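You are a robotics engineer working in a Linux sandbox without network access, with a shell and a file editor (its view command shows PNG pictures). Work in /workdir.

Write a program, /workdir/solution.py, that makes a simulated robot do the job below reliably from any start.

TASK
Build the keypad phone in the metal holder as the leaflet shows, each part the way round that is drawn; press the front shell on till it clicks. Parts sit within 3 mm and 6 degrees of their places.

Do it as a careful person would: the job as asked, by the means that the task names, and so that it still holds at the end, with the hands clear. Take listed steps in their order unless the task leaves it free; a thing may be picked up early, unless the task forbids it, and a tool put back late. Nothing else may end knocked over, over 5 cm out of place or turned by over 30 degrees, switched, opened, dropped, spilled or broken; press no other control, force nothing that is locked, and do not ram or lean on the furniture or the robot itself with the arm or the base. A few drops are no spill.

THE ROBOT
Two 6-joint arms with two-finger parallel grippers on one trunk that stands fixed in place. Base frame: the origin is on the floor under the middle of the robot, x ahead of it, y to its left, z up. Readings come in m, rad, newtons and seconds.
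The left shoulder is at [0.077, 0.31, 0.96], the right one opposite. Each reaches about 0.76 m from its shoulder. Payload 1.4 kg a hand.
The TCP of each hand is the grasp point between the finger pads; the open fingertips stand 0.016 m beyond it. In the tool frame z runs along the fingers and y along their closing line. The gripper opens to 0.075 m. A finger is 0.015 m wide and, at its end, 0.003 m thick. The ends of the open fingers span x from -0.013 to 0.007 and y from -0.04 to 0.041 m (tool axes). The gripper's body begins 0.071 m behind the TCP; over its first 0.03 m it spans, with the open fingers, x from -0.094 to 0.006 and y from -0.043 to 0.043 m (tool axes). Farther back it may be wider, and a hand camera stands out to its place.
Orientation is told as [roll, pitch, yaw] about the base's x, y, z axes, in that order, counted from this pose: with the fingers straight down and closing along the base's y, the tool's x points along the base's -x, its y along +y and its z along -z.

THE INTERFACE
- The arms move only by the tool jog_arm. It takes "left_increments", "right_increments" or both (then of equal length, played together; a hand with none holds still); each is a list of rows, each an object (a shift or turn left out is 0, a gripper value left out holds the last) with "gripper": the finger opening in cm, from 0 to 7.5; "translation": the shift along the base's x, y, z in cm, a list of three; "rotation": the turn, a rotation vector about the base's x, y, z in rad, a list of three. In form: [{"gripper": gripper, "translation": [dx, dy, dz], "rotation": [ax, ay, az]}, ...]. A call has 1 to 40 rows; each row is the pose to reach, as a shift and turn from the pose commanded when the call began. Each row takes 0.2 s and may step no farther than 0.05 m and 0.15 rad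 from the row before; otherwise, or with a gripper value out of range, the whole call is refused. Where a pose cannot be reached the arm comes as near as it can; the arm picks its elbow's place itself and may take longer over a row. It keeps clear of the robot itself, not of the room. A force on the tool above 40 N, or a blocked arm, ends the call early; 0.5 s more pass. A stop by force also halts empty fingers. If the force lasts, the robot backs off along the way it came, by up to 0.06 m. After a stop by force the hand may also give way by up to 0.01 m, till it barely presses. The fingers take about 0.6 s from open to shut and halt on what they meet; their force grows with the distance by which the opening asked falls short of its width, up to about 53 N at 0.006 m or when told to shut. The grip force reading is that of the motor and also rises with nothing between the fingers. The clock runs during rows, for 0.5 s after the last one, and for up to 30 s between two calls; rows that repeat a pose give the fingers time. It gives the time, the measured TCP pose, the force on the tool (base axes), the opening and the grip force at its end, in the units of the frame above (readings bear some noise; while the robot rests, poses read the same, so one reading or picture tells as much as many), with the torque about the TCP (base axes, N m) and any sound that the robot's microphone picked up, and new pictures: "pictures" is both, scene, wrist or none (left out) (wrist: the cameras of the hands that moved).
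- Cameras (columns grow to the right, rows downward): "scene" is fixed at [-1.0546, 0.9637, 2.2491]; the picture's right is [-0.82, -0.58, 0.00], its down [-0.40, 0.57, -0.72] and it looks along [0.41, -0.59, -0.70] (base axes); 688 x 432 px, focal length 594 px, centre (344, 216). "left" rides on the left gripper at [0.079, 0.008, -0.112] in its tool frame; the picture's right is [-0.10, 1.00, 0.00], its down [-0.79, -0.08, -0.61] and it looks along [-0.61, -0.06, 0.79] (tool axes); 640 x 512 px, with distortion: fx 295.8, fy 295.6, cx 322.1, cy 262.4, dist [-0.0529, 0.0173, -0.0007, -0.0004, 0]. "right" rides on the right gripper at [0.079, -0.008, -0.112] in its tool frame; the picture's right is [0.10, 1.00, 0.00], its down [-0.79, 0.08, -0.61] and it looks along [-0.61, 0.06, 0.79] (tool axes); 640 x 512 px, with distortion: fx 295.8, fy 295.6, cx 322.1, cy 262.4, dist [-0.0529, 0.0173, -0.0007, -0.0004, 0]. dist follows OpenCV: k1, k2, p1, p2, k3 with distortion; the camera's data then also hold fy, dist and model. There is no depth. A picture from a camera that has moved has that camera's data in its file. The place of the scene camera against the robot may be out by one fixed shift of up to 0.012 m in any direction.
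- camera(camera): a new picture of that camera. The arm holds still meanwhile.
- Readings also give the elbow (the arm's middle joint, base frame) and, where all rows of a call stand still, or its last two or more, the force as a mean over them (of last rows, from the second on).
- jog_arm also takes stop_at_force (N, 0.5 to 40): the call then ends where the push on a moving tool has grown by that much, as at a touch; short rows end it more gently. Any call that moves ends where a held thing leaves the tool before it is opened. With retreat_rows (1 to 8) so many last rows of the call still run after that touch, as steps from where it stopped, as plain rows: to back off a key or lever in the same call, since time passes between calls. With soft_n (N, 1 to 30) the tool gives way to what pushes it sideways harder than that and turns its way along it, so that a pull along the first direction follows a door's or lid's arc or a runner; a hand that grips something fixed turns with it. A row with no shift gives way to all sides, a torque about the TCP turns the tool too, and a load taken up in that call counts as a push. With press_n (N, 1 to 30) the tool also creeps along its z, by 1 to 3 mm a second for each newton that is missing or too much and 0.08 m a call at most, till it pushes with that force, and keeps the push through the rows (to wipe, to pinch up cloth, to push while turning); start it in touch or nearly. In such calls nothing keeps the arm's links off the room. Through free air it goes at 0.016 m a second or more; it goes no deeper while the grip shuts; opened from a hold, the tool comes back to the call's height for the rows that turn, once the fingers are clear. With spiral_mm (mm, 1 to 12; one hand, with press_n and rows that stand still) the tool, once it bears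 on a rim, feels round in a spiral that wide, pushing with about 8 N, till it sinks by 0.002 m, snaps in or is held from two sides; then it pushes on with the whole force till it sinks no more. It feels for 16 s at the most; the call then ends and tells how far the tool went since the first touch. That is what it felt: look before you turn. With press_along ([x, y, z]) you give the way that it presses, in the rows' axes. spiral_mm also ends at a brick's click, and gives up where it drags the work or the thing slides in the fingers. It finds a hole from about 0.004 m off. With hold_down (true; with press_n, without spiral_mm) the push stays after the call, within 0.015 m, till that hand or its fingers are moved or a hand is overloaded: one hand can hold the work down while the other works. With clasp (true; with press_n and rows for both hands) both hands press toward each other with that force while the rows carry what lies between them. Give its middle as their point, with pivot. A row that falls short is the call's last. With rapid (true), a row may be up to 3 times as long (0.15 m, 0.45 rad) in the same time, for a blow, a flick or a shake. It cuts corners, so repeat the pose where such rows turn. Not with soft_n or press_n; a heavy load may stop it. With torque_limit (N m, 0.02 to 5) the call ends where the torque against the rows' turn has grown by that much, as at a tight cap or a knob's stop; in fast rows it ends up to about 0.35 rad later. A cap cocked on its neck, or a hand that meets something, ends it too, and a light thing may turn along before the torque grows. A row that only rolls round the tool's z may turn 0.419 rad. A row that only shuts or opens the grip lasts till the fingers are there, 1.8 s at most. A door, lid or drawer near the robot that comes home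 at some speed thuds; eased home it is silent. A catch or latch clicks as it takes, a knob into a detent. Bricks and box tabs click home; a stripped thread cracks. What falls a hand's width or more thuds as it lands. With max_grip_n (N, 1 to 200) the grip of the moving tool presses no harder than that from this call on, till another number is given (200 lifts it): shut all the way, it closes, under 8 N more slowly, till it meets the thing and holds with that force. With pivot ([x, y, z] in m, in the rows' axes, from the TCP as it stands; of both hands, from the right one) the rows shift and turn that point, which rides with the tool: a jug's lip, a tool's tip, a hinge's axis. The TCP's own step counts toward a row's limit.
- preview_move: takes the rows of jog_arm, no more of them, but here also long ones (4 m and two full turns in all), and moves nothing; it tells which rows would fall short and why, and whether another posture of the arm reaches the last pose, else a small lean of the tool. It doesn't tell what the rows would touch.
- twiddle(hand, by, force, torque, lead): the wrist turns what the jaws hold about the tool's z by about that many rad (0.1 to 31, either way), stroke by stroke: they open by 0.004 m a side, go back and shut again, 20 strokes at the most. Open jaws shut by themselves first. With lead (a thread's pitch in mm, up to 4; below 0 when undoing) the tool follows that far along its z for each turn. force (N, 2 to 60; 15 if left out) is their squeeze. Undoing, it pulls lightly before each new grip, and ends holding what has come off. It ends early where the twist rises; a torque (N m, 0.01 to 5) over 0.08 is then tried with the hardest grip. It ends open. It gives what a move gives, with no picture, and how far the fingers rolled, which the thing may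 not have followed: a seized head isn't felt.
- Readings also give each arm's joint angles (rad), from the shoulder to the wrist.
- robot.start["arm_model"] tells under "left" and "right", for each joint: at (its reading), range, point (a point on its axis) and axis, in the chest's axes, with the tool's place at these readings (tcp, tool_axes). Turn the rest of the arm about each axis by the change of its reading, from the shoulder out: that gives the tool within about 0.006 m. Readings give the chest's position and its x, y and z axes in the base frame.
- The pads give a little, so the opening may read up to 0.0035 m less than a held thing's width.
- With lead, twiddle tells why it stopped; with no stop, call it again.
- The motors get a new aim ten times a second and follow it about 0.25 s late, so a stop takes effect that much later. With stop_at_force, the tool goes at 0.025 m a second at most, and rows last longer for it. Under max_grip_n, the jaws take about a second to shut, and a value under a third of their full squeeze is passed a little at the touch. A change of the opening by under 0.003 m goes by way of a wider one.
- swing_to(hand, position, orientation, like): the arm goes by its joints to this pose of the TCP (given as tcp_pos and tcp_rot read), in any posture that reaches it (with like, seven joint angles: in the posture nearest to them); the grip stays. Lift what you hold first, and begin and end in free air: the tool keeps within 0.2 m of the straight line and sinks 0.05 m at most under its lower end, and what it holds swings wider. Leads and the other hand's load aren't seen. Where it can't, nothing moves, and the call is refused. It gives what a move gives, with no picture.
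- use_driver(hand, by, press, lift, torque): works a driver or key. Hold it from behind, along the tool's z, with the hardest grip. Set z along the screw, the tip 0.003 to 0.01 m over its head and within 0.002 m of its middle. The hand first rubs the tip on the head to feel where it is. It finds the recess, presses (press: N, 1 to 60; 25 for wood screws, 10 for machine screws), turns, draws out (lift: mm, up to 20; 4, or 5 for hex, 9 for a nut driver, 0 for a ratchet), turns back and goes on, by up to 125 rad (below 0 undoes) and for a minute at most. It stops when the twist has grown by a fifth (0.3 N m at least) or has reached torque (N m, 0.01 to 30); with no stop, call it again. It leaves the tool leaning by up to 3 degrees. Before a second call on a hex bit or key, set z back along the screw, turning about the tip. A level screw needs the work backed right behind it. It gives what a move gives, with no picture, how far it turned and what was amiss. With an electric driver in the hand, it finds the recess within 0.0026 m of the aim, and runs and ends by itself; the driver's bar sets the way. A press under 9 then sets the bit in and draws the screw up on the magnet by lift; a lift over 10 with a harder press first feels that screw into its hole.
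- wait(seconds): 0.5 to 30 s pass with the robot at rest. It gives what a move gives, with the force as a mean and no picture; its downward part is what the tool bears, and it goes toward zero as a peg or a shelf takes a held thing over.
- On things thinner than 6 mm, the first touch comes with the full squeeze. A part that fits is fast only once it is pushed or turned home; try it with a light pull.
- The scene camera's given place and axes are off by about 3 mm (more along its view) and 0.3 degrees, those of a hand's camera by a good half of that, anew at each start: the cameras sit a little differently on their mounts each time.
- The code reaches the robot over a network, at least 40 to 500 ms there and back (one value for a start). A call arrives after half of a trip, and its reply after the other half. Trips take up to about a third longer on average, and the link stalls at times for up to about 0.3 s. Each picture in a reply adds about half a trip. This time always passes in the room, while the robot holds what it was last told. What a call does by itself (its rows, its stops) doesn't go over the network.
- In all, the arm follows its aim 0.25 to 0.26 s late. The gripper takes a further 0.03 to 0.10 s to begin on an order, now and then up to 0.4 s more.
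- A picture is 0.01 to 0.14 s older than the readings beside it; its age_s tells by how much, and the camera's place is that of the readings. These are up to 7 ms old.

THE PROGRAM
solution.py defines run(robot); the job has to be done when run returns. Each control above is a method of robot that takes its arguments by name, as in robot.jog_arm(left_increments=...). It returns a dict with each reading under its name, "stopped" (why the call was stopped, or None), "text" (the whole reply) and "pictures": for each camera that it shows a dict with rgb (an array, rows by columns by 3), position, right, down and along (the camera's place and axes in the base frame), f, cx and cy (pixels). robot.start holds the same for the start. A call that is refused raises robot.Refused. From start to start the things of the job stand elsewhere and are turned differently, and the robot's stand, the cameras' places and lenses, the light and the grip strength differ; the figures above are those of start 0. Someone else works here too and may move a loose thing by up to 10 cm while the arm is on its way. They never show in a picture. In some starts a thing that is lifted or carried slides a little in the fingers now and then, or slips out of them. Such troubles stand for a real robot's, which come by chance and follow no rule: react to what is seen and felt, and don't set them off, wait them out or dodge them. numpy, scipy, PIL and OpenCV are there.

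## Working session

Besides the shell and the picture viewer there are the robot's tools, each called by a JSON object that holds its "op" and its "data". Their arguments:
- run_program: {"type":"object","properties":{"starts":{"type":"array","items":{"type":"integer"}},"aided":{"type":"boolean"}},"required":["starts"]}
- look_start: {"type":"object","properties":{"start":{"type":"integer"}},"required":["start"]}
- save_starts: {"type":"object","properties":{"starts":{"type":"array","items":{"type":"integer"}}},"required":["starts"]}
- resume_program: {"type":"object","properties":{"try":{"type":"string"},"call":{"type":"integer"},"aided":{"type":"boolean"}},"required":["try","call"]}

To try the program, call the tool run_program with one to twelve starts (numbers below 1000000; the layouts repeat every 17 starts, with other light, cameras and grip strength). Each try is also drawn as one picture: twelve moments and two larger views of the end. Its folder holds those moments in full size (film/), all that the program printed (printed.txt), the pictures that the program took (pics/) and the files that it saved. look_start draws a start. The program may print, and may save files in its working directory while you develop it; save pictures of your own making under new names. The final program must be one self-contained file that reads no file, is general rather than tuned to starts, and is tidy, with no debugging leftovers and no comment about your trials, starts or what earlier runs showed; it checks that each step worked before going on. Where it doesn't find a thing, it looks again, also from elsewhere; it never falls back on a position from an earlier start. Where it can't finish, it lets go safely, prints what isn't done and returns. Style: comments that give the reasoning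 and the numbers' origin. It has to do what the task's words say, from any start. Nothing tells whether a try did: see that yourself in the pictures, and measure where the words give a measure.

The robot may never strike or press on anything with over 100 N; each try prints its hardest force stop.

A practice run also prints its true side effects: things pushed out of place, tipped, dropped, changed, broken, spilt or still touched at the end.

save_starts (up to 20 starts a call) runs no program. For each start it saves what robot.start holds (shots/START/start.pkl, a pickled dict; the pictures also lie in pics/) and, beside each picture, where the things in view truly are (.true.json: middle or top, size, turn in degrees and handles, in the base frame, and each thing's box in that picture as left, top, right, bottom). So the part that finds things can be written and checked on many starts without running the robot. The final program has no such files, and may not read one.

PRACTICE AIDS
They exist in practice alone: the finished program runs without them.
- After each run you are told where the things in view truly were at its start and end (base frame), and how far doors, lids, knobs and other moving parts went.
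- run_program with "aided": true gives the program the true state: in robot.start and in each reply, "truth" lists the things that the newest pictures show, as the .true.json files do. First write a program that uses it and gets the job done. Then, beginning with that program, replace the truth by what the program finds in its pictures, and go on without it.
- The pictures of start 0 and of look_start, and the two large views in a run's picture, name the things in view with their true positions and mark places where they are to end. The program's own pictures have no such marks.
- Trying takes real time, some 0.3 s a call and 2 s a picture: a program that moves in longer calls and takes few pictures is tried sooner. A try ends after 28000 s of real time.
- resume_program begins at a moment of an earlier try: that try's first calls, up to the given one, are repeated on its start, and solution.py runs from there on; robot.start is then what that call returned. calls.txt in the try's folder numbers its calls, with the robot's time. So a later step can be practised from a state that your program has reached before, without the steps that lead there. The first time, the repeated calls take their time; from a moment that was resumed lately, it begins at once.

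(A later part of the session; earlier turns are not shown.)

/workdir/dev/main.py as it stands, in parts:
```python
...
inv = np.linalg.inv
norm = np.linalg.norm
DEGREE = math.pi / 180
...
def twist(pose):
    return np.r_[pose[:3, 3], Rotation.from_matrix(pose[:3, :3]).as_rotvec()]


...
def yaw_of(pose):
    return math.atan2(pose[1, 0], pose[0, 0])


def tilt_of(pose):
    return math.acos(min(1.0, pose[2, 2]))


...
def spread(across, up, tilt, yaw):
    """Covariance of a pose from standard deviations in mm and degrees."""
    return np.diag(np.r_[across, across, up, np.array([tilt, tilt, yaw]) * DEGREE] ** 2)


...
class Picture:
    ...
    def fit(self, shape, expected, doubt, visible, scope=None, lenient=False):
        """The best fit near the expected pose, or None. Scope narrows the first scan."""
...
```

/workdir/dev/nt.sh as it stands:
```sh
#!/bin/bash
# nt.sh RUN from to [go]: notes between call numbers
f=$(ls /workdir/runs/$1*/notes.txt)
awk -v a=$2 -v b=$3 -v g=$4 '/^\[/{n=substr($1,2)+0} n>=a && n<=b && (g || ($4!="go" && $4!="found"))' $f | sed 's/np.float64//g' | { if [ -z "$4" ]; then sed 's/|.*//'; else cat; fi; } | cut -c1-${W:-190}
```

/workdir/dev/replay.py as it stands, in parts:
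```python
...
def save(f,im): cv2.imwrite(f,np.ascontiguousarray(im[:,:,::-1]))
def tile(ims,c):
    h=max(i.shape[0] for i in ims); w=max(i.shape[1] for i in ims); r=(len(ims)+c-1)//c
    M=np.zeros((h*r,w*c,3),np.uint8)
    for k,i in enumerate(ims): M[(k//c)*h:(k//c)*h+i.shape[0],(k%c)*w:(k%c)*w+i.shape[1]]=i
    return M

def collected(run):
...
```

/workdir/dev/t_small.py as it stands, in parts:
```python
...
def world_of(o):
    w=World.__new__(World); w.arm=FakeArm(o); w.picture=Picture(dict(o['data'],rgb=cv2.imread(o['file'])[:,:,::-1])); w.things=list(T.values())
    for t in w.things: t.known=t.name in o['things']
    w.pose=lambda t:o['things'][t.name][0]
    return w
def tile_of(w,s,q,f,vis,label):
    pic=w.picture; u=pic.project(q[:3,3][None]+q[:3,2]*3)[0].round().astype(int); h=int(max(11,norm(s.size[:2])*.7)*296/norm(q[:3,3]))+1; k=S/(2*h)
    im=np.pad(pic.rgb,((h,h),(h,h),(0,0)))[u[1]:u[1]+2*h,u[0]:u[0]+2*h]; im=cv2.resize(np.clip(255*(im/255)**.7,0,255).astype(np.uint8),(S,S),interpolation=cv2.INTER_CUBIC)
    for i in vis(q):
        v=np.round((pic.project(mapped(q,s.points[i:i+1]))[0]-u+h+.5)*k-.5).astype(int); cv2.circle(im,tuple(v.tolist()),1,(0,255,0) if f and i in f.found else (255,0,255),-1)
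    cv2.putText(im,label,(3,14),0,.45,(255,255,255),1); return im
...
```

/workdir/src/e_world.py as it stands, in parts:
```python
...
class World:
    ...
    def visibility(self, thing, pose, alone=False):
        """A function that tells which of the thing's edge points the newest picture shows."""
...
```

{"op": "run_program", "data": {"starts": [35,38,40,41]}}

```text
start 35: the program ran to its end; ended at 1064 s after 379 calls; force stops 0; side effects: none; picture: runs/024_start35/film.png
truly, at the start (base frame, m): rear shell middle [0.515, 0.049, 0.76], turned 103.0 degrees; small battery middle [0.421, 0.293, 0.755], turned 90.0 degrees; vibration motor middle [0.611, 0.292, 0.755], turned -90.0 degrees; torch module middle [0.571, 0.208, 0.755], turned 0.0 degrees; main board middle [0.421, -0.042, 0.754], turned -94.0 degrees; display module middle [0.394, -0.136, 0.754], turned 86.0 degrees; earpiece middle [0.469, -0.141, 0.754], turned -94.0 degrees; keypad middle [0.549, -0.147, 0.756], turned -94.0 degrees; front shell middle [0.575, -0.056, 0.75], turned -94.0 degrees; brown mailer left front ear middle [0.376, -0.455, 0.741], turned to -0.0 degrees (shut 90.0, open 0.0); brown mailer front wall middle [0.375, -0.565, 0.741], turned to 0.0 degrees (shut 90.0, open 0.0); brown mailer left outer wall middle [0.455, -0.445, 0.741], turned to -0.0 degrees (shut 90.0, open 0.0); brown mailer left wall top middle [0.455, -0.412, 0.741], turned to -0.0 degrees (shut 90.0, open 0.0); brown mailer left inner wall middle [0.455, -0.381, 0.741], turned to -0.0 degrees (shut 90.0, open 0.0); brown mailer middle [0.455, -0.565, 0.741], turned -90.0 degrees; mended phone middle [0.455, -0.26, 0.748], turned -86.0 degrees
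truly, at the end (base frame, m): rear shell middle [0.505, 0.08, 0.756], turned -90.0 degrees; small battery middle [0.482, 0.079, 0.755], turned -90.0 degrees; main board middle [0.506, 0.08, 0.761], turned -90.0 degrees; display module middle [0.526, 0.079, 0.762], turned -90.0 degrees; earpiece middle [0.555, 0.08, 0.762], turned -90.0 degrees; keypad middle [0.549, -0.147, 0.756], turned -94.0 degrees; front shell middle [0.575, -0.056, 0.75], turned -94.0 degrees; brown mailer left front ear middle [0.376, -0.455, 0.741], turned to -0.0 degrees (shut 90.0, open 0.0); brown mailer front wall middle [0.375, -0.565, 0.741], turned to 0.0 degrees (shut 90.0, open 0.0); brown mailer left wall top middle [0.455, -0.412, 0.741], turned to -0.0 degrees (shut 90.0, open 0.0); brown mailer left outer wall middle [0.455, -0.445, 0.741], turned to -0.0 degrees (shut 90.0, open 0.0); brown mailer left inner wall middle [0.455, -0.381, 0.741], turned to -0.0 degrees (shut 90.0, open 0.0); brown mailer middle [0.455, -0.565, 0.741], turned -90.0 degrees; mended phone middle [0.455, -0.26, 0.748], turned -86.0 degrees; brown mailer left back ear middle [0.534, -0.455, 0.741], turned to 0.0 degrees (shut 90.0, open 0.0); brown mailer right front ear middle [0.376, -0.675, 0.741], turned to -0.0 degrees (shut 90.0, open 0.0)
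truly, parts that move: brown mailer left front ear turns from 90 (shut) to 0 (open) degrees: -0 at the start, -0 to -0 on the way, -0 at the end; brown mailer front wall turns from 90 (shut) to 0 (open) degrees: 0 at the start, 0 to 0 on the way, 0 at the end; brown mailer left outer wall turns from 90 (shut) to 0 (open) degrees: -0 at the start, -0 to -0 on the way, -0 at the end; brown mailer left wall top turns from 90 (shut) to 0 (open) degrees: -0 at the start, -0 to -0 on the way, -0 at the end; brown mailer left inner wall turns from 90 (shut) to 0 (open) degrees: -0 at the start, -0 to -0 on the way, -0 at the end; brown mailer left back ear turns from 90 (shut) to 0 (open) degrees: 0 at the start, 0 to 0 on the way, 0 at the end; brown mailer right front ear turns from 90 (shut) to 0 (open) degrees: -0 at the start, -0 to -0 on the way, -0 at the end; brown mailer left lid wing turns from 90 (shut) to 0 (open) degrees: 0 at the start, 0 to 0 on the way, 0 at the end
Trying again: the rear shell is not where it was.
Trying again: the battery is not down in its seat.
Trying again: the earpiece does not go into its place.
Trying again: the display has moved.
Trying again: the display has moved.
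Trying again: no grip on the keypad takes it to its seat.
Trying again: no grip on the keypad takes it to its seat.
Trying again: the keypad is not where it was.
Giving up: too many setbacks. Not done: fitting the keypad, fitting the front shell, pressing the front shell on.
real seconds 1442

start 38: the program ran to its end; ended at 950 s after 343 calls; force stops 0; side effects: none; picture: runs/024_start38/film.png
truly, at the start (base frame, m): rear shell middle [0.429, -0.018, 0.755], turned 91.0 degrees; small battery middle [0.282, 0.238, 0.755], turned 87.0 degrees; loudspeaker middle [0.361, 0.234, 0.755], turned -3.0 degrees; rear camera middle [0.416, 0.232, 0.755], turned -93.0 degrees; vibration motor middle [0.471, 0.23, 0.755], turned -93.0 degrees; torch module middle [0.428, 0.146, 0.755], turned -3.0 degrees; main board middle [0.354, -0.104, 0.754], turned -97.0 degrees; display module middle [0.322, -0.195, 0.754], turned 83.0 degrees; earpiece middle [0.396, -0.205, 0.754], turned -97.0 degrees; keypad middle [0.476, -0.215, 0.756], turned -97.0 degrees; front shell middle [0.507, -0.126, 0.75], turned -97.0 degrees; parts rest middle [0.369, 0.189, 0.746], turned -93.0 degrees; parts rest middle [0.427, -0.163, 0.746], turned -97.0 degrees; mended phone middle [0.355, -0.31, 0.748], turned -86.0 degrees; boxed charger middle [0.495, -0.31, 0.749], turned -95.0 degrees; brown mailer left inner wall middle [0.355, -0.431, 0.741], turned to -0.0 degrees (shut 90.0, open 0.0)
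truly, at the end (base frame, m): rear shell middle [0.405, 0.03, 0.756], turned -90.0 degrees; display module middle [0.426, 0.03, 0.762], turned -90.0 degrees; keypad middle [0.377, 0.03, 0.764], turned -89.0 degrees; front shell middle [0.405, 0.03, 0.761], turned -90.0 degrees; brown mailer left front ear middle [0.276, -0.505, 0.741], turned to -0.0 degrees (shut 90.0, open 0.0); brown mailer left inner wall middle [0.355, -0.431, 0.741], turned to -0.0 degrees (shut 90.0, open 0.0); brown mailer left wall top middle [0.355, -0.463, 0.741], turned to -0.0 degrees (shut 90.0, open 0.0); brown mailer left outer wall middle [0.355, -0.495, 0.741], turned to -0.0 degrees (shut 90.0, open 0.0); mended phone middle [0.355, -0.31, 0.748], turned -86.0 degrees; brown mailer left back ear middle [0.434, -0.505, 0.741], turned to 0.0 degrees (shut 90.0, open 0.0); brown mailer front wall middle [0.275, -0.615, 0.741], turned to 0.0 degrees (shut 90.0, open 0.0); brown mailer middle [0.355, -0.615, 0.741], turned -90.0 degrees; boxed charger middle [0.495, -0.31, 0.749], turned -95.0 degrees; brown mailer back wall middle [0.436, -0.615, 0.741], turned to -0.0 degrees (shut 90.0, open 0.0); brown mailer left lid wing middle [0.515, -0.514, 0.741], turned to 0.0 degrees (shut 90.0, open 0.0); parts rest middle [0.369, 0.189, 0.746], turned -93.0 degrees
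truly, parts that move: brown mailer left inner wall turns from 90 (shut) to 0 (open) degrees: -0 at the start, -0 to -0 on the way, -0 at the end; brown mailer left front ear turns from 90 (shut) to 0 (open) degrees: -0 at the start, -0 to -0 on the way, -0 at the end; brown mailer left wall top turns from 90 (shut) to 0 (open) degrees: -0 at the start, -0 to -0 on the way, -0 at the end; brown mailer left outer wall turns from 90 (shut) to 0 (open) degrees: -0 at the start, -0 to -0 on the way, -0 at the end; brown mailer left back ear turns from 90 (shut) to 0 (open) degrees: 0 at the start, 0 to 0 on the way, 0 at the end; brown mailer front wall turns from 90 (shut) to 0 (open) degrees: 0 at the start, 0 to 0 on the way, 0 at the end; brown mailer left lid wing turns from 90 (shut) to 0 (open) degrees: 0 at the start, 0 to 0 on the way, 0 at the end; brown mailer back wall turns from 90 (shut) to 0 (open) degrees: -0 at the start, -0 to -0 on the way, -0 at the end
Trying again: the main board is not down in its seat.
The phone is built, and its front shell has clicked on.
real seconds 1270

start 40: the program ran to its end; ended at 1921 s after 655 calls; force stops 0; side effects: none; picture: runs/024_start40/film.png
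truly, at the start (base frame, m): rear shell middle [0.33, 0.092, 0.758], turned -75.0 degrees; small battery middle [0.315, 0.29, 0.755], turned 90.0 degrees; loudspeaker middle [0.395, 0.29, 0.755], turned 0.0 degrees; torch module middle [0.465, 0.205, 0.755], turned 0.0 degrees; main board middle [0.326, -0.044, 0.754], turned -97.0 degrees; display module middle [0.295, -0.136, 0.754], turned 83.0 degrees; earpiece middle [0.369, -0.145, 0.754], turned -97.0 degrees; keypad middle [0.449, -0.155, 0.756], turned -97.0 degrees; front shell middle [0.484, -0.043, 0.75], turned 62.0 degrees; brown mailer left front ear middle [0.276, -0.455, 0.741], turned to -0.0 degrees (shut 90.0, open 0.0); brown mailer left wall top middle [0.355, -0.412, 0.741], turned to -0.0 degrees (shut 90.0, open 0.0); brown mailer left outer wall middle [0.355, -0.445, 0.741], turned to -0.0 degrees (shut 90.0, open 0.0); brown mailer left inner wall middle [0.355, -0.381, 0.741], turned to -0.0 degrees (shut 90.0, open 0.0); brown mailer front wall middle [0.275, -0.565, 0.741], turned to 0.0 degrees (shut 90.0, open 0.0); brown mailer left back ear middle [0.434, -0.455, 0.741], turned to 0.0 degrees (shut 90.0, open 0.0); brown mailer middle [0.355, -0.565, 0.741], turned -90.0 degrees
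truly, at the end (base frame, m): rear shell middle [0.405, 0.08, 0.756], turned -90.0 degrees; display module middle [0.425, 0.08, 0.762], turned -90.0 degrees; keypad middle [0.376, 0.08, 0.764], turned -90.0 degrees; front shell middle [0.405, 0.08, 0.761], turned -90.0 degrees; brown mailer left front ear middle [0.276, -0.455, 0.741], turned to -0.0 degrees (shut 90.0, open 0.0); brown mailer left wall top middle [0.355, -0.412, 0.741], turned to -0.0 degrees (shut 90.0, open 0.0); brown mailer left outer wall middle [0.355, -0.445, 0.741], turned to -0.0 degrees (shut 90.0, open 0.0); brown mailer left inner wall middle [0.355, -0.381, 0.741], turned to -0.0 degrees (shut 90.0, open 0.0); brown mailer left back ear middle [0.434, -0.455, 0.741], turned to 0.0 degrees (shut 90.0, open 0.0); brown mailer front wall middle [0.275, -0.565, 0.741], turned to 0.0 degrees (shut 90.0, open 0.0); brown mailer middle [0.355, -0.565, 0.741], turned -90.0 degrees; mended phone middle [0.355, -0.26, 0.748], turned -86.0 degrees; brown mailer back wall middle [0.436, -0.565, 0.741], turned to -0.0 degrees (shut 90.0, open 0.0); brown mailer left lid wing middle [0.515, -0.464, 0.741], turned to 0.0 degrees (shut 90.0, open 0.0); parts rest middle [0.405, 0.245, 0.746], turned -90.0 degrees; boxed charger middle [0.495, -0.26, 0.749], turned -95.0 degrees
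truly, parts that move: brown mailer left front ear turns from 90 (shut) to 0 (open) degrees: -0 at the start, -0 to -0 on the way, -0 at the end; brown mailer left wall top turns from 90 (shut) to 0 (open) degrees: -0 at the start, -0 to -0 on the way, -0 at the end; brown mailer left outer wall turns from 90 (shut) to 0 (open) degrees: -0 at the start, -0 to -0 on the way, -0 at the end; brown mailer left inner wall turns from 90 (shut) to 0 (open) degrees: -0 at the start, -0 to -0 on the way, -0 at the end; brown mailer front wall turns from 90 (shut) to 0 (open) degrees: 0 at the start, 0 to 0 on the way, 0 at the end; brown mailer left back ear turns from 90 (shut) to 0 (open) degrees: 0 at the start, 0 to 0 on the way, 0 at the end; brown mailer back wall turns from 90 (shut) to 0 (open) degrees: -0 at the start, -0 to -0 on the way, -0 at the end; brown mailer left lid wing turns from 90 (shut) to 0 (open) degrees: 0 at the start, 0 to 0 on the way, 0 at the end
Trying again: the main board is not down in its seat.
Trying again: the main board is not down in its seat.
Trying again: the main board is not down in its seat.
Trying again: the main board is not down in its seat.
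Trying again: the main board is not down in its seat.
Trying again: the main board is not down in its seat.
Trying again: the main board is not down in its seat.
Trying again: the main board is not down in its seat.
Trying again: the main board is not down in its seat.
Trying again: the main board is not down in its seat.
Trying again: the main board is not down in its seat.
Trying again: the main board is not down in its seat.
Trying again: the display is not where it was.
Trying again: the display is not where it was.
The phone is built, and its front shell has clicked on.
real seconds 2578

start 41: the program ran to its end; ended at 1080 s after 366 calls; force stops 0; side effects: none; picture: runs/024_start41/film.png
truly, at the start (base frame, m): rear shell middle [0.413, 0.231, 0.758], turned 103.0 degrees; small battery middle [0.345, 0.324, 0.755], turned 94.0 degrees; loudspeaker middle [0.424, 0.329, 0.755], turned 4.0 degrees; rear camera middle [0.479, 0.333, 0.755], turned -86.0 degrees; vibration motor middle [0.534, 0.337, 0.755], turned -86.0 degrees; torch module middle [0.5, 0.25, 0.755], turned 4.0 degrees; main board middle [0.409, 0.019, 0.754], turned -101.0 degrees; display module middle [0.371, -0.07, 0.754], turned 79.0 degrees; earpiece middle [0.445, -0.085, 0.754], turned -101.0 degrees; keypad middle [0.524, -0.1, 0.756], turned -101.0 degrees; front shell middle [0.545, 0.008, 0.75], turned 110.0 degrees; mended phone middle [0.405, -0.21, 0.748], turned -86.0 degrees; parts rest middle [0.478, -0.045, 0.746], turned -101.0 degrees; brown mailer left inner wall middle [0.405, -0.331, 0.741], turned to -0.0 degrees (shut 90.0, open 0.0); boxed charger middle [0.545, -0.21, 0.749], turned -95.0 degrees; brown mailer left wall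 top middle [0.405, -0.363, 0.741], turned to -0.0 degrees (shut 90.0, open 0.0)
truly, at the end (base frame, m): rear shell middle [0.455, 0.13, 0.756], turned -90.0 degrees; main board middle [0.455, 0.129, 0.761], turned -90.0 degrees; display module middle [0.476, 0.13, 0.762], turned -90.0 degrees; earpiece middle [0.505, 0.129, 0.762], turned -90.0 degrees; keypad middle [0.524, -0.1, 0.756], turned -101.0 degrees; front shell middle [0.545, 0.008, 0.75], turned 110.0 degrees; brown mailer left front ear middle [0.326, -0.405, 0.741], turned to -0.0 degrees (shut 90.0, open 0.0); brown mailer front wall middle [0.325, -0.515, 0.741], turned to 0.0 degrees (shut 90.0, open 0.0); brown mailer left outer wall middle [0.405, -0.395, 0.741], turned to -0.0 degrees (shut 90.0, open 0.0); brown mailer left wall top middle [0.405, -0.363, 0.741], turned to -0.0 degrees (shut 90.0, open 0.0); brown mailer middle [0.405, -0.515, 0.741], turned -90.0 degrees; brown mailer left inner wall middle [0.405, -0.331, 0.741], turned to -0.0 degrees (shut 90.0, open 0.0); brown mailer right front ear middle [0.326, -0.625, 0.741], turned to -0.0 degrees (shut 90.0, open 0.0); parts rest middle [0.438, 0.285, 0.746], turned -86.0 degrees; brown mailer left back ear middle [0.484, -0.405, 0.741], turned to 0.0 degrees (shut 90.0, open 0.0); brown mailer back wall middle [0.486, -0.515, 0.741], turned to -0.0 degrees (shut 90.0, open 0.0)
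truly, parts that move: brown mailer left inner wall turns from 90 (shut) to 0 (open) degrees: -0 at the start, -0 to -0 on the way, -0 at the end; brown mailer left wall top turns from 90 (shut) to 0 (open) degrees: -0 at the start, -0 to -0 on the way, -0 at the end; brown mailer left front ear turns from 90 (shut) to 0 (open) degrees: -0 at the start, -0 to -0 on the way, -0 at the end; brown mailer front wall turns from 90 (shut) to 0 (open) degrees: 0 at the start, 0 to 0 on the way, 0 at the end; brown mailer left outer wall turns from 90 (shut) to 0 (open) degrees: -0 at the start, -0 to -0 on the way, -0 at the end; brown mailer left back ear turns from 90 (shut) to 0 (open) degrees: 0 at the start, 0 to 0 on the way, 0 at the end; brown mailer right front ear turns from 90 (shut) to 0 (open) degrees: -0 at the start, -0 to -0 on the way, -0 at the end; brown mailer left lid wing turns from 90 (shut) to 0 (open) degrees: 0 at the start, 0 to 0 on the way, 0 at the end
Trying again: the keypad is not where it was.
Trying again: the keypad is not where it was.
Trying again: the keypad is not where it was.
Trying again: the keypad is not where it was.
Trying again: the keypad is not where it was.
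Trying again: the keypad is not where it was.
Trying again: the keypad is not where it was.
Giving up: too many setbacks. Not done: fitting the keypad, fitting the front shell, pressing the front shell on.
real seconds 1363
```

```bash
cd /workdir; f(){ sed 's/np.float64//g; s/|.*//' | cut -c1-150; }; echo 41; awk '/^CP keypad/{f=1} f' runs/024_start41/notes.txt | grep -v " go " | f | head -12; grep "found keypad" runs/024_start41/notes.txt | f | head -3;  echo 35; awk '/^CP display/{f=1} f' runs/024_start35/notes.txt | grep  "found\|PLAN\|Trying\|CP" | f; grep "found keypad\|found display" runs/024_start35/notes.txt | f | head -3; echo 40; grep "SEAT main\|found displ\|PLAN displ\|PLAN main" runs/024_start40/notes.txt | f; echo 38;  grep "SEAT" runs/024_start38/notes.txt | f
```

```text
41
CP keypad call 318
[321 933s l] PLAN keypad right lean 35 tip 0.8 width 36.0 gaps (4.5, 4.5) to main board 0 yaw -11 cost 1.8 
Trying again: the keypad is not where it was.
[326 953s r] found keypad [521.57 -98.74 753.42] -100.9 0.6 {'outline': (0.9565217391304348), 'keys': (0.8571428571428571), 'green key': (0.6818181818
[328 953s r] PLAN keypad right lean 30 tip 0.8 width 36.0 gaps (4.5, 4.5) to main board 0 yaw -11 cost 2.0 
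Trying again: the keypad is not where it was.
[333 974s r] found keypad [521.69 -98.55 753.14] -100.8 0.7 {'outline': (0.9347826086956522), 'keys': (0.8690476190476191), 'green key': (0.7727272727
[335 974s r] PLAN keypad right lean 40 tip 0.8 width 36.0 gaps (4.5, 4.5) to main board 0 yaw -11 cost 2.1 
Trying again: the keypad is not where it was.
[340 996s r] found keypad [522.   -98.47 752.5 ] -101.0 0.9 {'outline': (0.9130434782608695), 'keys': (0.8452380952380952), 'green key': (0.6363636363
[342 996s r] PLAN keypad right lean 35 tip 0.8 width 36.0 gaps (4.5, 4.5) to main board 0 yaw -11 cost 2.5 
Trying again: the keypad is not where it was.
[16 65s r] found keypad [ 519.58 -101.48  750.32] -101.2 2.0 {'outline': (0.6818181818181818), 'keys': (0.8333333333333334), 'green key': (0.909090909
[326 953s r] found keypad [521.57 -98.74 753.42] -100.9 0.6 {'outline': (0.9565217391304348), 'keys': (0.8571428571428571), 'green key': (0.6818181818
[333 974s r] found keypad [521.69 -98.55 753.14] -100.8 0.7 {'outline': (0.9347826086956522), 'keys': (0.8690476190476191), 'green key': (0.7727272727
35
CP display call 301
[308 829s l] PLAN display right lean 10 tip 0.8 width 34.7 gaps (4.5, 4.5) to right mat -78 yaw -4 cost 0.8 
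Trying again: the display has moved.
[317 849s r] PLAN display right lean 15 tip 0.8 width 34.7 gaps (4.5, 4.5) to right mat -78 yaw -6 cost 1.1 
[339 926s r] PLAN display left lean 20 tip 0.8 width 34.7 gaps (4.5, 4.5) to main board 0 yaw -81 cost 1.5 
Trying again: the display has moved.
[343 937s l] PLAN display left lean 25 tip 0.8 width 34.7 gaps (4.5, 4.5) to main board 0 yaw -80 cost 1.6 
CP keypad call 366
Trying again: no grip on the keypad takes it to its seat.
[370 1025s r] found keypad [ 536.81 -154.23  747.35] -95.7 2.6 {'outline': (0.65), 'keys': (0.8928571428571429), 'green key': (0.9090909090909091), 'r
Trying again: no grip on the keypad takes it to its seat.
[373 1037s r] found keypad [ 537.5  -152.46  749.37] -95.3 2.4 {'outline': (0.6956521739130435), 'keys': (0.8690476190476191), 'green key': (0.8181818
[375 1037s r] PLAN keypad right lean 30 tip 1.9 width 36.0 gaps (4.5, 4.5) to main board 0 yaw -5 cost 6.9 
Trying again: the keypad is not where it was.
[3 10s l] found display [ 386.97 -134.42  751.28] 84.2 0.5 {'outline': (0.7368421052631579), 'screen': (1.0), 'flex': (0.5769230769230769)} 
[15 63s r] found keypad [ 528.58 -153.54  745.9 ] -96.3 3.6 {'outline': (0.9333333333333333), 'keys': (0.7976190476190477), 'green key': (1.0), 'red k
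[370 1025s r] found keypad [ 536.81 -154.23  747.35] -95.7 2.6 {'outline': (0.65), 'keys': (0.8928571428571429), 'green key': (0.9090909090909091), 'r
40
[14 70s r] found display [ 286.12 -142.12  752.46] 82.5 0.5 {'outline': (1.0), 'screen': (1.0), 'flex': (1.0)} 
[156 502s l] PLAN main board left lean 10 tip -3 width 40.7 gaps (4.5, 4.5) to rear shell 0 yaw -7 cost 0.4 
[172 552s l] SEAT main board [-0.05 -0.35  0.9 ] 0.47 [1.36 0.63 0.43 1.17] 
[174 552s l] PLAN main board left lean 15 tip -3 width 40.7 gaps (4.5, 4.5) to rear shell 0 yaw -1 cost 1.1 
[193 610s l] SEAT main board [ 0.06 -0.07  0.89] 0.17 [1.46 0.64 0.33 1.15] 
[195 610s l] PLAN main board left lean 10 tip 0.3 width 40.7 gaps (4.5, 4.5) to rear shell 0 yaw 0 cost 2.3 
[212 662s l] SEAT main board [-0.11  0.01  1.1 ] 0.11 [1.8  0.64 0.39 1.55] 
[214 662s l] PLAN main board left lean 15 tip 0.3 width 40.7 gaps (4.5, 4.5) to rear shell 0 yaw 0 cost 2.4 
[231 714s l] SEAT main board [0.25 0.23 1.01] 0.4 [1.59 0.66 0.44 1.37] 
[233 714s l] PLAN main board left lean 5 tip -3 width 40.7 gaps (4.5, 4.5) to rear shell 0 yaw 0 cost 1.3 
[250 764s l] SEAT main board [0.12 0.15 1.07] 0.28 [1.75 0.87 0.39 1.27] 
[252 764s l] PLAN main board left lean 20 tip -3 width 40.7 gaps (4.5, 4.5) to rear shell 0 yaw 0 cost 1.7 
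[268 812s l] SEAT main board [ 0.16 -0.11  0.89] 0.26 [1.3  0.79 0.49 1.  ] 
[270 812s l] PLAN main board left lean 10 tip -3 width 40.7 gaps (4.5, 4.5) to rear shell 0 yaw 0 cost 1.8 
[290 875s l] SEAT main board [ 0.19 -0.11  1.19] 0.31 [1.75 1.06 0.64 1.33] 
[292 875s l] PLAN main board left lean 0 tip -3 width 40.7 gaps (4.5, 4.5) to rear shell 0 yaw 0 cost 1.4 
[309 926s l] SEAT main board [0.15 0.12 1.12] 0.22 [1.59 1.05 0.65 1.19] 
[311 926s l] PLAN main board left lean 25 tip -3 width 40.7 gaps (4.5, 4.5) to rear shell 0 yaw 0 cost 1.5 
[329 984s l] SEAT main board [ 0.12 -0.17  0.94] 0.3 [1.29 0.89 0.59 0.99] 
[331 984s l] PLAN main board left lean 15 tip -3 width 40.7 gaps (4.5, 4.5) to rear shell 0 yaw 0 cost 1.7 
[347 1032s l] SEAT main board [ 0.16 -0.09  1.11] 0.27 [1.82 1.04 0.4  1.19] 
[349 1032s l] PLAN main board left lean 5 tip -3 width 40.7 gaps (4.5, 4.5) to rear shell 0 yaw 0 cost 1.6 
[367 1088s l] SEAT main board [0.16 0.12 1.35] 0.29 [1.91 1.05 0.8  1.66] 
[369 1088s l] PLAN main board left lean 5 tip 0.3 width 40.7 gaps (4.5, 4.5) to rear shell 0 yaw -1 cost 2.3 
[390 1155s l] SEAT main board [0.14 0.06 1.34] 0.18 [1.82 1.33 0.87 1.36] 
[392 1155s l] PLAN main board left lean 30 tip -3 width 40.7 gaps (4.5, 4.5) to rear shell 0 yaw 0 cost 1.8 
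[409 1208s l] SEAT main board [0.21 0.19 0.87] 0.31 [1.1  0.94 0.64 0.8 ] 
[440 1276s l] PLAN display right lean 10 tip 0.8 width 34.7 gaps (4.5, 4.5) to right mat -66 yaw -8 cost 0.9 
[463 1338s r] PLAN display right lean 10 tip 0.8 width 43.0 gaps (4.5, 4.5) to right mat -66 yaw 16 cost 0.2 
[487 1397s r] PLAN display right lean 5 tip 0.8 width 43.0 gaps (4.5, 4.5) to right mat -66 yaw 16 cost 0.5 
[506 1461s r] PLAN display left lean 15 tip 1.9 width 34.7 gaps (4.5, 4.5) to main board 0 yaw -75 cost 3.0 
[507 1471s l] found display [ 330.16 -146.51  745.62] -164.6 0.2 {'outline': (0.9056603773584906), 'screen': (0.5740740740740741), 'flex': (0.96153846
[518 1484s l] PLAN display right lean 15 tip 0.8 width 43.0 gaps (4.5, 4.5) to right mat -66 yaw 16 cost 0.5 
[538 1552s r] PLAN display left lean 20 tip 1.9 width 34.7 gaps (4.5, 4.5) to main board 0 yaw -74 cost 5.8 
[539 1560s l] found display [ 330.48 -147.85  745.33] -164.1 0.3 {'outline': (0.9830508474576272), 'screen': (0.5606060606060606), 'flex': (1.0)} 
[550 1573s l] PLAN display right lean 10 tip 0.8 width 43.0 gaps (4.5, 4.5) to right mat -66 yaw 16 cost 1.5 
[568 1634s r] PLAN display left lean 25 tip 1.9 width 34.7 gaps (4.5, 4.5) to main board 0 yaw -74 cost 4.0 
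38
[67 209s l] SEAT rear shell [ 0.37  0.38 -0.21] 0.55 [-0.15 -0.25 -0.26 -0.17] 
[86 262s l] SEAT battery [ 0.07 -0.2   0.55] 0.35 [0.69 0.9  0.41 0.2 ] 
[108 322s l] SEAT torch [-0.25 -0.06  0.24] 0.3 [ 0.37 -0.03  0.12  0.52] 
[130 380s l] SEAT loudspeaker [ 0.21 -0.87  0.47] 0.92 [0.72 0.45 0.22 0.5 ] 
[151 434s l] SEAT motor [ 0.18 -0.7   0.19] 0.72 [0.26 0.24 0.12 0.13] 
[174 494s l] SEAT rear camera [ 0.25 -0.11  0.43] 0.31 [0.65 0.59 0.2  0.27] 
[193 545s r] SEAT main board [ 0.31 -0.45  1.39] 0.59 [1.83 1.05 0.95 1.73] 
[216 609s l] SEAT main board [ 0.14 -0.04  0.74] 0.23 [0.98 0.66 0.49 0.82] 
[242 682s r] SEAT earpiece [-0.2   0.24 -0.11] 0.38 [-0.06 -0.2  -0.17 -0.02] 
[291 797s r] SEAT display [-0.12 -0.05  0.09] 0.13 [-0.17  0.4   0.34 -0.23] 
[309 842s r] SEAT keypad [-0.02  0.74 -0.64] 0.86 [-1.11 -0.02 -0.18 -1.27] 
[335 914s r] SEAT front shell [-0.37  0.69  0.53] 1.17 [ 1.1  -0.21 -0.03  1.27] 
```

```bash
cd /workdir/dev; grep -h "SEAT main" ../runs/0{15,18,23,24}*/notes.txt | sed 's/|.*//' | awk '{print}' | grep -v "^\[[2-4].. \(6[5-9]\|[7-9]\|1\)" | cut -c1-100 | head; cat > t_view.py <<'E'
"""t_view.py PART RUN:n .. : the fit of a part in given looks, at the pose the filter had"""
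from t_small import *
import t_small
t_small.S=int(os.environ.get('S',310)); name=sys.argv[1]; part=T[name]; s=part.shape; ims=[]; cache={}
for a in sys.argv[2:]:
    run,ns=a.split(':'); L=cache.setdefault(run,collected(run))
    for n in map(int,ns.split(',')):
        o=[o for o in L if o['n']==n][-1]; w=world_of(o); p,held,inst,sh=o['things'][name]; q=inv(o['cam'])@p; vis=w.visibility(part,q); k=float(os.environ.get('D',3))
        f=w.picture.fit(s,q,spread(k,k,k/2,k/2),vis,lenient=held)
        print(run,n,'logged',round(sh,2),'now',f and (round(f.share,2),{k:round(float(v),2) for k,v in f.shares.items()},len(f.shown),twist(inv(q)@f.pose)),'tilt',round(math.acos(abs(q[:3,3]@q[:3,2])/norm(q[:3,3]))/DEGREE),'dist',round(norm(q[:3,3])))
        ims.append(tile_of(w,s,f.pose if f else q,f,vis,f'{run[-2:]}/{n}'))
save(os.environ.get('O','/tmp/a.png'),tile(ims,4))
E
rm -f /tmp/a*.png; O=/tmp/a1.png python t_view.py keypad 024_start41:322,329,336 024_start35:376; O=/tmp/a2.png python t_view.py display 024_start40:507,539,569 024_start35:340;  python -c "
import cv2,numpy as np,glob
I=[cv2.imread(f) for f in sorted(glob.glob('/tmp/a[12].png'))]; cv2.imwrite('/tmp/a.png',np.vstack(I))"
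```

```text
[182 530s l] SEAT main board [ 0.33 -0.13  0.97] 0.48 [-0.02  1.9   1.96  0.04] 
[205 591s l] SEAT main board [0.37 0.58 1.05] 0.71 [0.17 1.96 1.94 0.15] 
[227 647s l] SEAT main board [0.44 0.6  1.04] 0.81 [0.19 1.88 1.9  0.21] 
[168 476s l] SEAT main board [-0.08 -0.35  0.59] 0.36 [0.8  0.52 0.38 0.66] 
[237 645s l] SEAT main board [-0.24 -0.3   0.5 ] 0.41 [0.68 0.39 0.32 0.62] 
[193 545s r] SEAT main board [ 0.31 -0.45  1.39] 0.59 [1.83 1.05 0.95 1.73] 
[216 609s l] SEAT main board [ 0.14 -0.04  0.74] 0.23 [0.98 0.66 0.49 0.82] 
[172 552s l] SEAT main board [-0.05 -0.35  0.9 ] 0.47 [1.36 0.63 0.43 1.17] 
[193 610s l] SEAT main board [ 0.06 -0.07  0.89] 0.17 [1.46 0.64 0.33 1.15] 
024_start41 322 logged 0.68 now (0.69, {'outline': 0.43, 'keys': 0.92, 'green key': 0.36, 'red key': 0.64}, 191, array([ 0.27, -0.42,  0.42, -0.01, -0.01, -0.01])) tilt 50 dist 180
024_start41 329 logged 0.78 now (0.79, {'outline': 0.57, 'keys': 0.97, 'green key': 0.64, 'red key': 0.64}, 191, array([-0.05, -0.2 ,  0.18, -0.  ,  0.  , -0.  ])) tilt 46 dist 185
024_start41 336 logged 0.62 now (0.58, {'outline': 0.2, 'keys': 0.9, 'green key': 0.18, 'red key': 0.5}, 190, array([ 0.24, -0.79,  0.46, -0.01, -0.01, -0.01])) tilt 55 dist 177
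024_start35 376 logged 0.87 now (0.89, {'outline': 0.91, 'keys': 0.9, 'green key': 1.0, 'red key': 0.73}, 186, array([-0.03,  0.19, -0.18, -0.  ,  0.01, -0.  ])) tilt 48 dist 184
024_start40 507 logged 0 now (0.74, {'outline': 0.94, 'screen': 0.43, 'flex': 0.96}, 133, array([-3.73, -1.9 , -4.78, -0.02, -0.  ,  0.  ])) tilt 34 dist 191
024_start40 539 logged 0 now (0.82, {'outline': 0.98, 'screen': 0.58, 'flex': 1.0}, 132, array([-4.66, -2.38, -4.76, -0.01,  0.01,  0.  ])) tilt 37 dist 189
024_start40 569 logged 0 now (0.82, {'outline': 0.9, 'screen': 0.68, 'flex': 0.96}, 130, array([-3.79, -2.42, -4.87, -0.01,  0.01,  0.  ])) tilt 41 dist 185
024_start35 340 logged 0 now (0.94, {'outline': 0.85, 'screen': 1.0, 'flex': 1.0}, 151, array([-9.97, -4.19, -0.6 , -0.07,  0.04,  0.03])) tilt 37 dist 186
```

View /tmp/a.png

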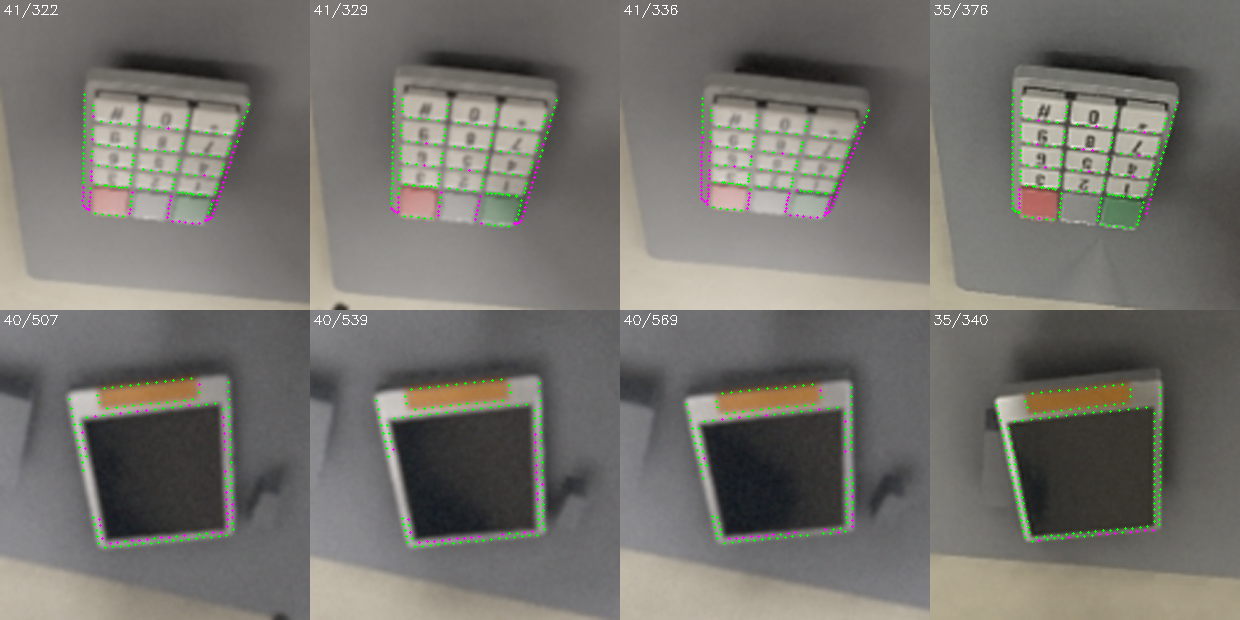

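```bash
cd /workdir/dev; cat > t_track.py <<'E'
"""t_track.py RUN names: estimated poses over time"""
from t_small import *
L=collected(sys.argv[1])
for name in sys.argv[2].split(','):
    last=None; print(name)
    for o in L:
        if name in o['things']:
            p,h,i,sh=o['things'][name]
            if not h and (last is None or norm((p-last)[:3,3])>float(os.environ.get('D',3))): print('  ',o['n'],o['side'][0],p[:3,3].round(1),round(yaw_of(p)/DEGREE,1),round(tilt_of(p)/DEGREE,1),round(sh,2)); last=p
E
grep -h "found .* mat\|found holder" ../runs/024_start{40,35}/notes.txt | sed 's/np.float64//g; s/|.*//'; python t_track.py 024_start40 "right mat,holder"; python t_track.py 024_start35 "right mat,holder,display,keypad"
```

```text
[3 10s l] found holder [400.91  67.75 750.  ] -89.7 0.0 {'outline': (0.9226804123711341), 'strip': (0.6818181818181818), 'screws': (0.8888888888888888)} 
[3 10s l] found right mat [ 444.78 -126.73  739.99] 82.5 0.0 {'sides': (1.0), 'ends': (0.46153846153846156)} 
[7 36s l] found left mat [402.74 233.53 740.  ] 89.0 0.0 {'sides': (0.9358974358974359), 'ends': (1.0)} 
[3 10s l] found holder [504.08  78.01 750.  ] -91.9 0.0 {'outline': (0.5449101796407185), 'strip': (1.0), 'screws': (0.7916666666666666)} 
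[3 10s l] found right mat [489.8  -98.83 740.  ] 84.0 0.0 {'sides': (1.0), 'ends': (0.6956521739130435)} 
[7 35s l] found left mat [512.2  245.29 740.  ] 89.3 0.0 {'sides': (0.9722222222222222), 'ends': (1.0)} 
right mat
   5 l [ 442.7 -126.1  740. ] -98.3 0.0 0.63
   7 l [ 438.8 -125.8  740. ] -98.5 0.0 0.95
   12 r [ 438.1 -120.5  739.9] -98.0 0.0 1.0
   21 l [ 437.1 -116.4  740. ] -97.8 0.1 0.74
   124 l [ 440.1 -115.5  740. ] -97.8 0.1 0.65
   453 r [ 435.8 -117.5  740.1] -98.1 0.3 0
   531 r [ 433.2 -120.2  740. ] -98.3 0.3 1.0
holder
   5 l [403.   67.6 750. ] -90.7 0.0 0.69
   9 l [396.9  70.1 750. ] -90.4 0.0 0.92
   14 r [397.8  73.3 750. ] -90.3 0.0 0.96
   126 l [400.5  74.9 750.1] -90.2 0.0 1.0
   464 r [397.9  73.2 750.1] -90.7 0.0 0.84
   532 r [396.4  70.6 750.1] -90.8 0.0 0.89
right mat
   5 l [492.8 -99.8 740. ] -95.0 0.0 0.93
   15 r [ 496.2 -100.1  740. ] -94.0 0.0 0
   17 r [499.4 -99.5 740. ] -93.6 0.0 0
holder
   5 l [503.8  78.2 750. ] -90.8 0.0 0.83
   122 l [506.5  79.5 749.9] -89.5 0.0 0.66
display
   5 l [ 389.7 -136.9  751.4] 85.2 0.4 0.9
   15 r [ 393.6 -138.7  751.5] 86.1 0.4 0
   17 r [ 397.1 -139.   751.4] 86.6 0.4 0
   310 r [ 385.  -138.8  752.3] 84.0 4.0 0.97
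   336 r [ 399.3 -139.5  752.9] -171.5 4.9 0.95
   341 l [ 408.4 -133.8  752. ] -169.6 0.1 0.97
   364 l [528.3  76.7 760.7] -89.5 0.4 0.97
keypad
   17 r [ 532.5 -153.6  746.4] -95.6 3.7 0.94
   318 r [ 534.7 -154.9  744.6] -95.7 3.3 0.8
   376 r [ 538.3 -151.9  747.7] -95.4 2.6 0.87
```

```bash
cd /workdir; W=250 bash dev/nt.sh 024_start35 0 30 go | grep -v "found\|hover\|down" | cut -c1-230;  W=230 bash dev/nt.sh 024_start35 300 320 go| head -8; cd dev; rm -f /tmp/a.png; python ov.py 024_start35 10,13,15,17 "" 1 2>&1 | tail -1
```

```text
[3 10s l] go [ 0.03 -0.49 -1.  ] | 
[5 25s l] go [ 0.38 -1.   -0.05] | holder:0.83/0 rear s:0.61/11 main b:0.94/1 right :0.93/1 displa:0.90/0
[7 35s l] go [2.39 0.44 2.56] | holder:0.95/1 main b:0.91/2 right :0.73/0
[9 43s l] go [-0.64 -0.27 -0.49] | holder:0.82/3 left m:1.00/0 right :0.62/0 torch:0.99/4 motor:1.00/0 rear c:0.88/1
[13 58s r] go [ 0.41 -8.01 -2.41] | rear s:0.98/7 batter:0.74/24
[15 63s r] go [-2.88  1.68  3.2 ] | rear s:0.87/11
[17 68s r] go [-0.08 -3.09 -3.82] | rear s:0.95/15 keypad:0.94/4
CP rear shell call 17
[28 76s r] PLAN rear shell left lean 20 tip 1.4 width 52.0 gaps (2.5, 4.5) to holder -114 yaw 12 cost 2.9 | rear s:0.95/15 keypad:0.94/4
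[29 90s l] go [ 0.54 -1.12  0.93] | holder:0.81/1 front :0.91/3 main b:0.91/0 left m:1.00/0 right :1.00/1 torch:0.82/1
Trying again: the rear shell is not where it was.
[301 821s l] go [ 1.25 -0.22  1.75] | holder:1.00/0 front :0.91/1 rear s:1.00/0 main b:0.98/1 left m:1.00/0 right :0.88/0 earpie:0.78/0
[301 821s l] SEAT earpiece [0.2  0.53 0.03] 0.58 [ 0.07  0.06 -0.02 -0.  ] | holder:1.00/0 front :0.91/1 rear s:1.00/0 main b:0.98/1 left m:1.00/0 right :0.88/0 earpie:0.78/0
CP display call 301
[308 829s l] PLAN display right lean 10 tip 0.8 width 34.7 gaps (4.5, 4.5) to right mat -78 yaw -4 cost 0.8 | holder:1.00/0 front :0.91/1 rear s:1.00/0 main b:0.98/1 left m:1.00/0 right :0.88/0 earpie:0.78/0
[309 840s r] go [-2.08 -2.42 -1.96] | keypad:0.73/3
Trying again: the display has moved.
[317 849s r] PLAN display right lean 15 tip 0.8 width 34.7 gaps (4.5, 4.5) to right mat -78 yaw -6 cost 1.1 | keypad:0.83/4 displa:0.97/0
[318 860s r] go [0.39 0.25 1.38] | keypad:0.80/1 displa:0.98/1
done
```

View /tmp/a.png

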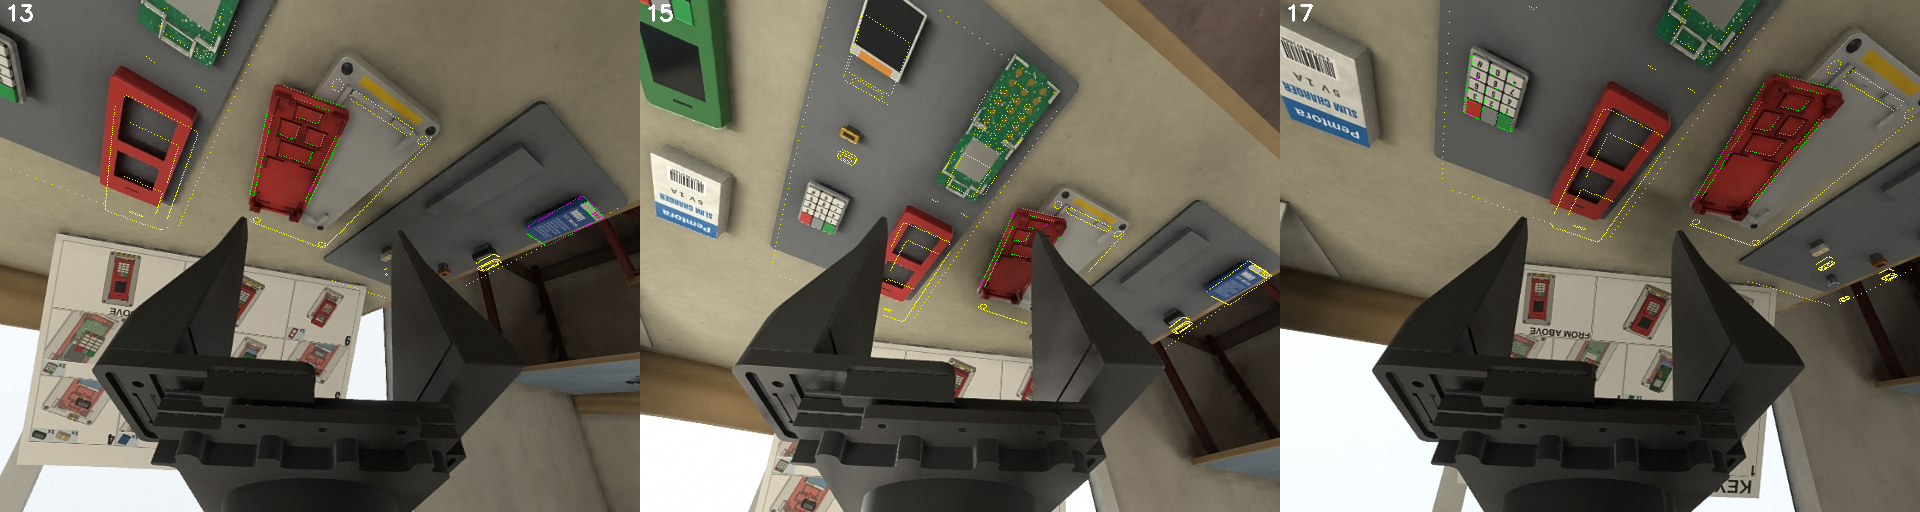

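```bash
cd /workdir/dev; grep -h "found rear sh" ../runs/024_start35/notes.txt | sed 's/np.float64//g; s/|.*//'; rm -f /tmp/a.png; D=1 python t_view.py keypad 024_start41:323,330,337 024_start35:377
```

```text
[3 10s l] found rear shell [502.37  42.71 747.73] 99.6 6.3 {'outline': (0.6987951807228916), 'rim': (0.7303370786516854), 'pockets': (0.5925925925925926)} 
[29 90s l] found rear shell [516.56  48.29 754.06] 103.8 0.5 {'outline': (0.959349593495935), 'rim': (0.9824561403508771), 'pockets': (1.0)} 
024_start41 323 logged 0 now (0.47, {'outline': 0.4, 'keys': 0.68, 'green key': 0.0, 'red key': 0.18}, 190, array([ 0.9 ,  1.53, -0.81, -0.  , -0.  , -0.01])) tilt 59 dist 159
024_start41 330 logged 0 now (0.48, {'outline': 0.34, 'keys': 0.72, 'green key': 0.0, 'red key': 0.23}, 190, array([ 0.73,  1.07, -0.65, -0.  , -0.  , -0.01])) tilt 55 dist 160
024_start41 337 logged 0 now (0.39, {'outline': 0.04, 'keys': 0.75, 'green key': 0.0, 'red key': 0.0}, 190, array([-0.03,  0.75, -0.65, -0.  , -0.  , -0.01])) tilt 65 dist 158
024_start35 377 logged 0.63 now (0.64, {'outline': 0.38, 'keys': 0.83, 'green key': 0.36, 'red key': 0.64}, 190, array([-0.06,  0.36, -0.11, -0.  ,  0.  ,  0.  ])) tilt 58 dist 157
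```

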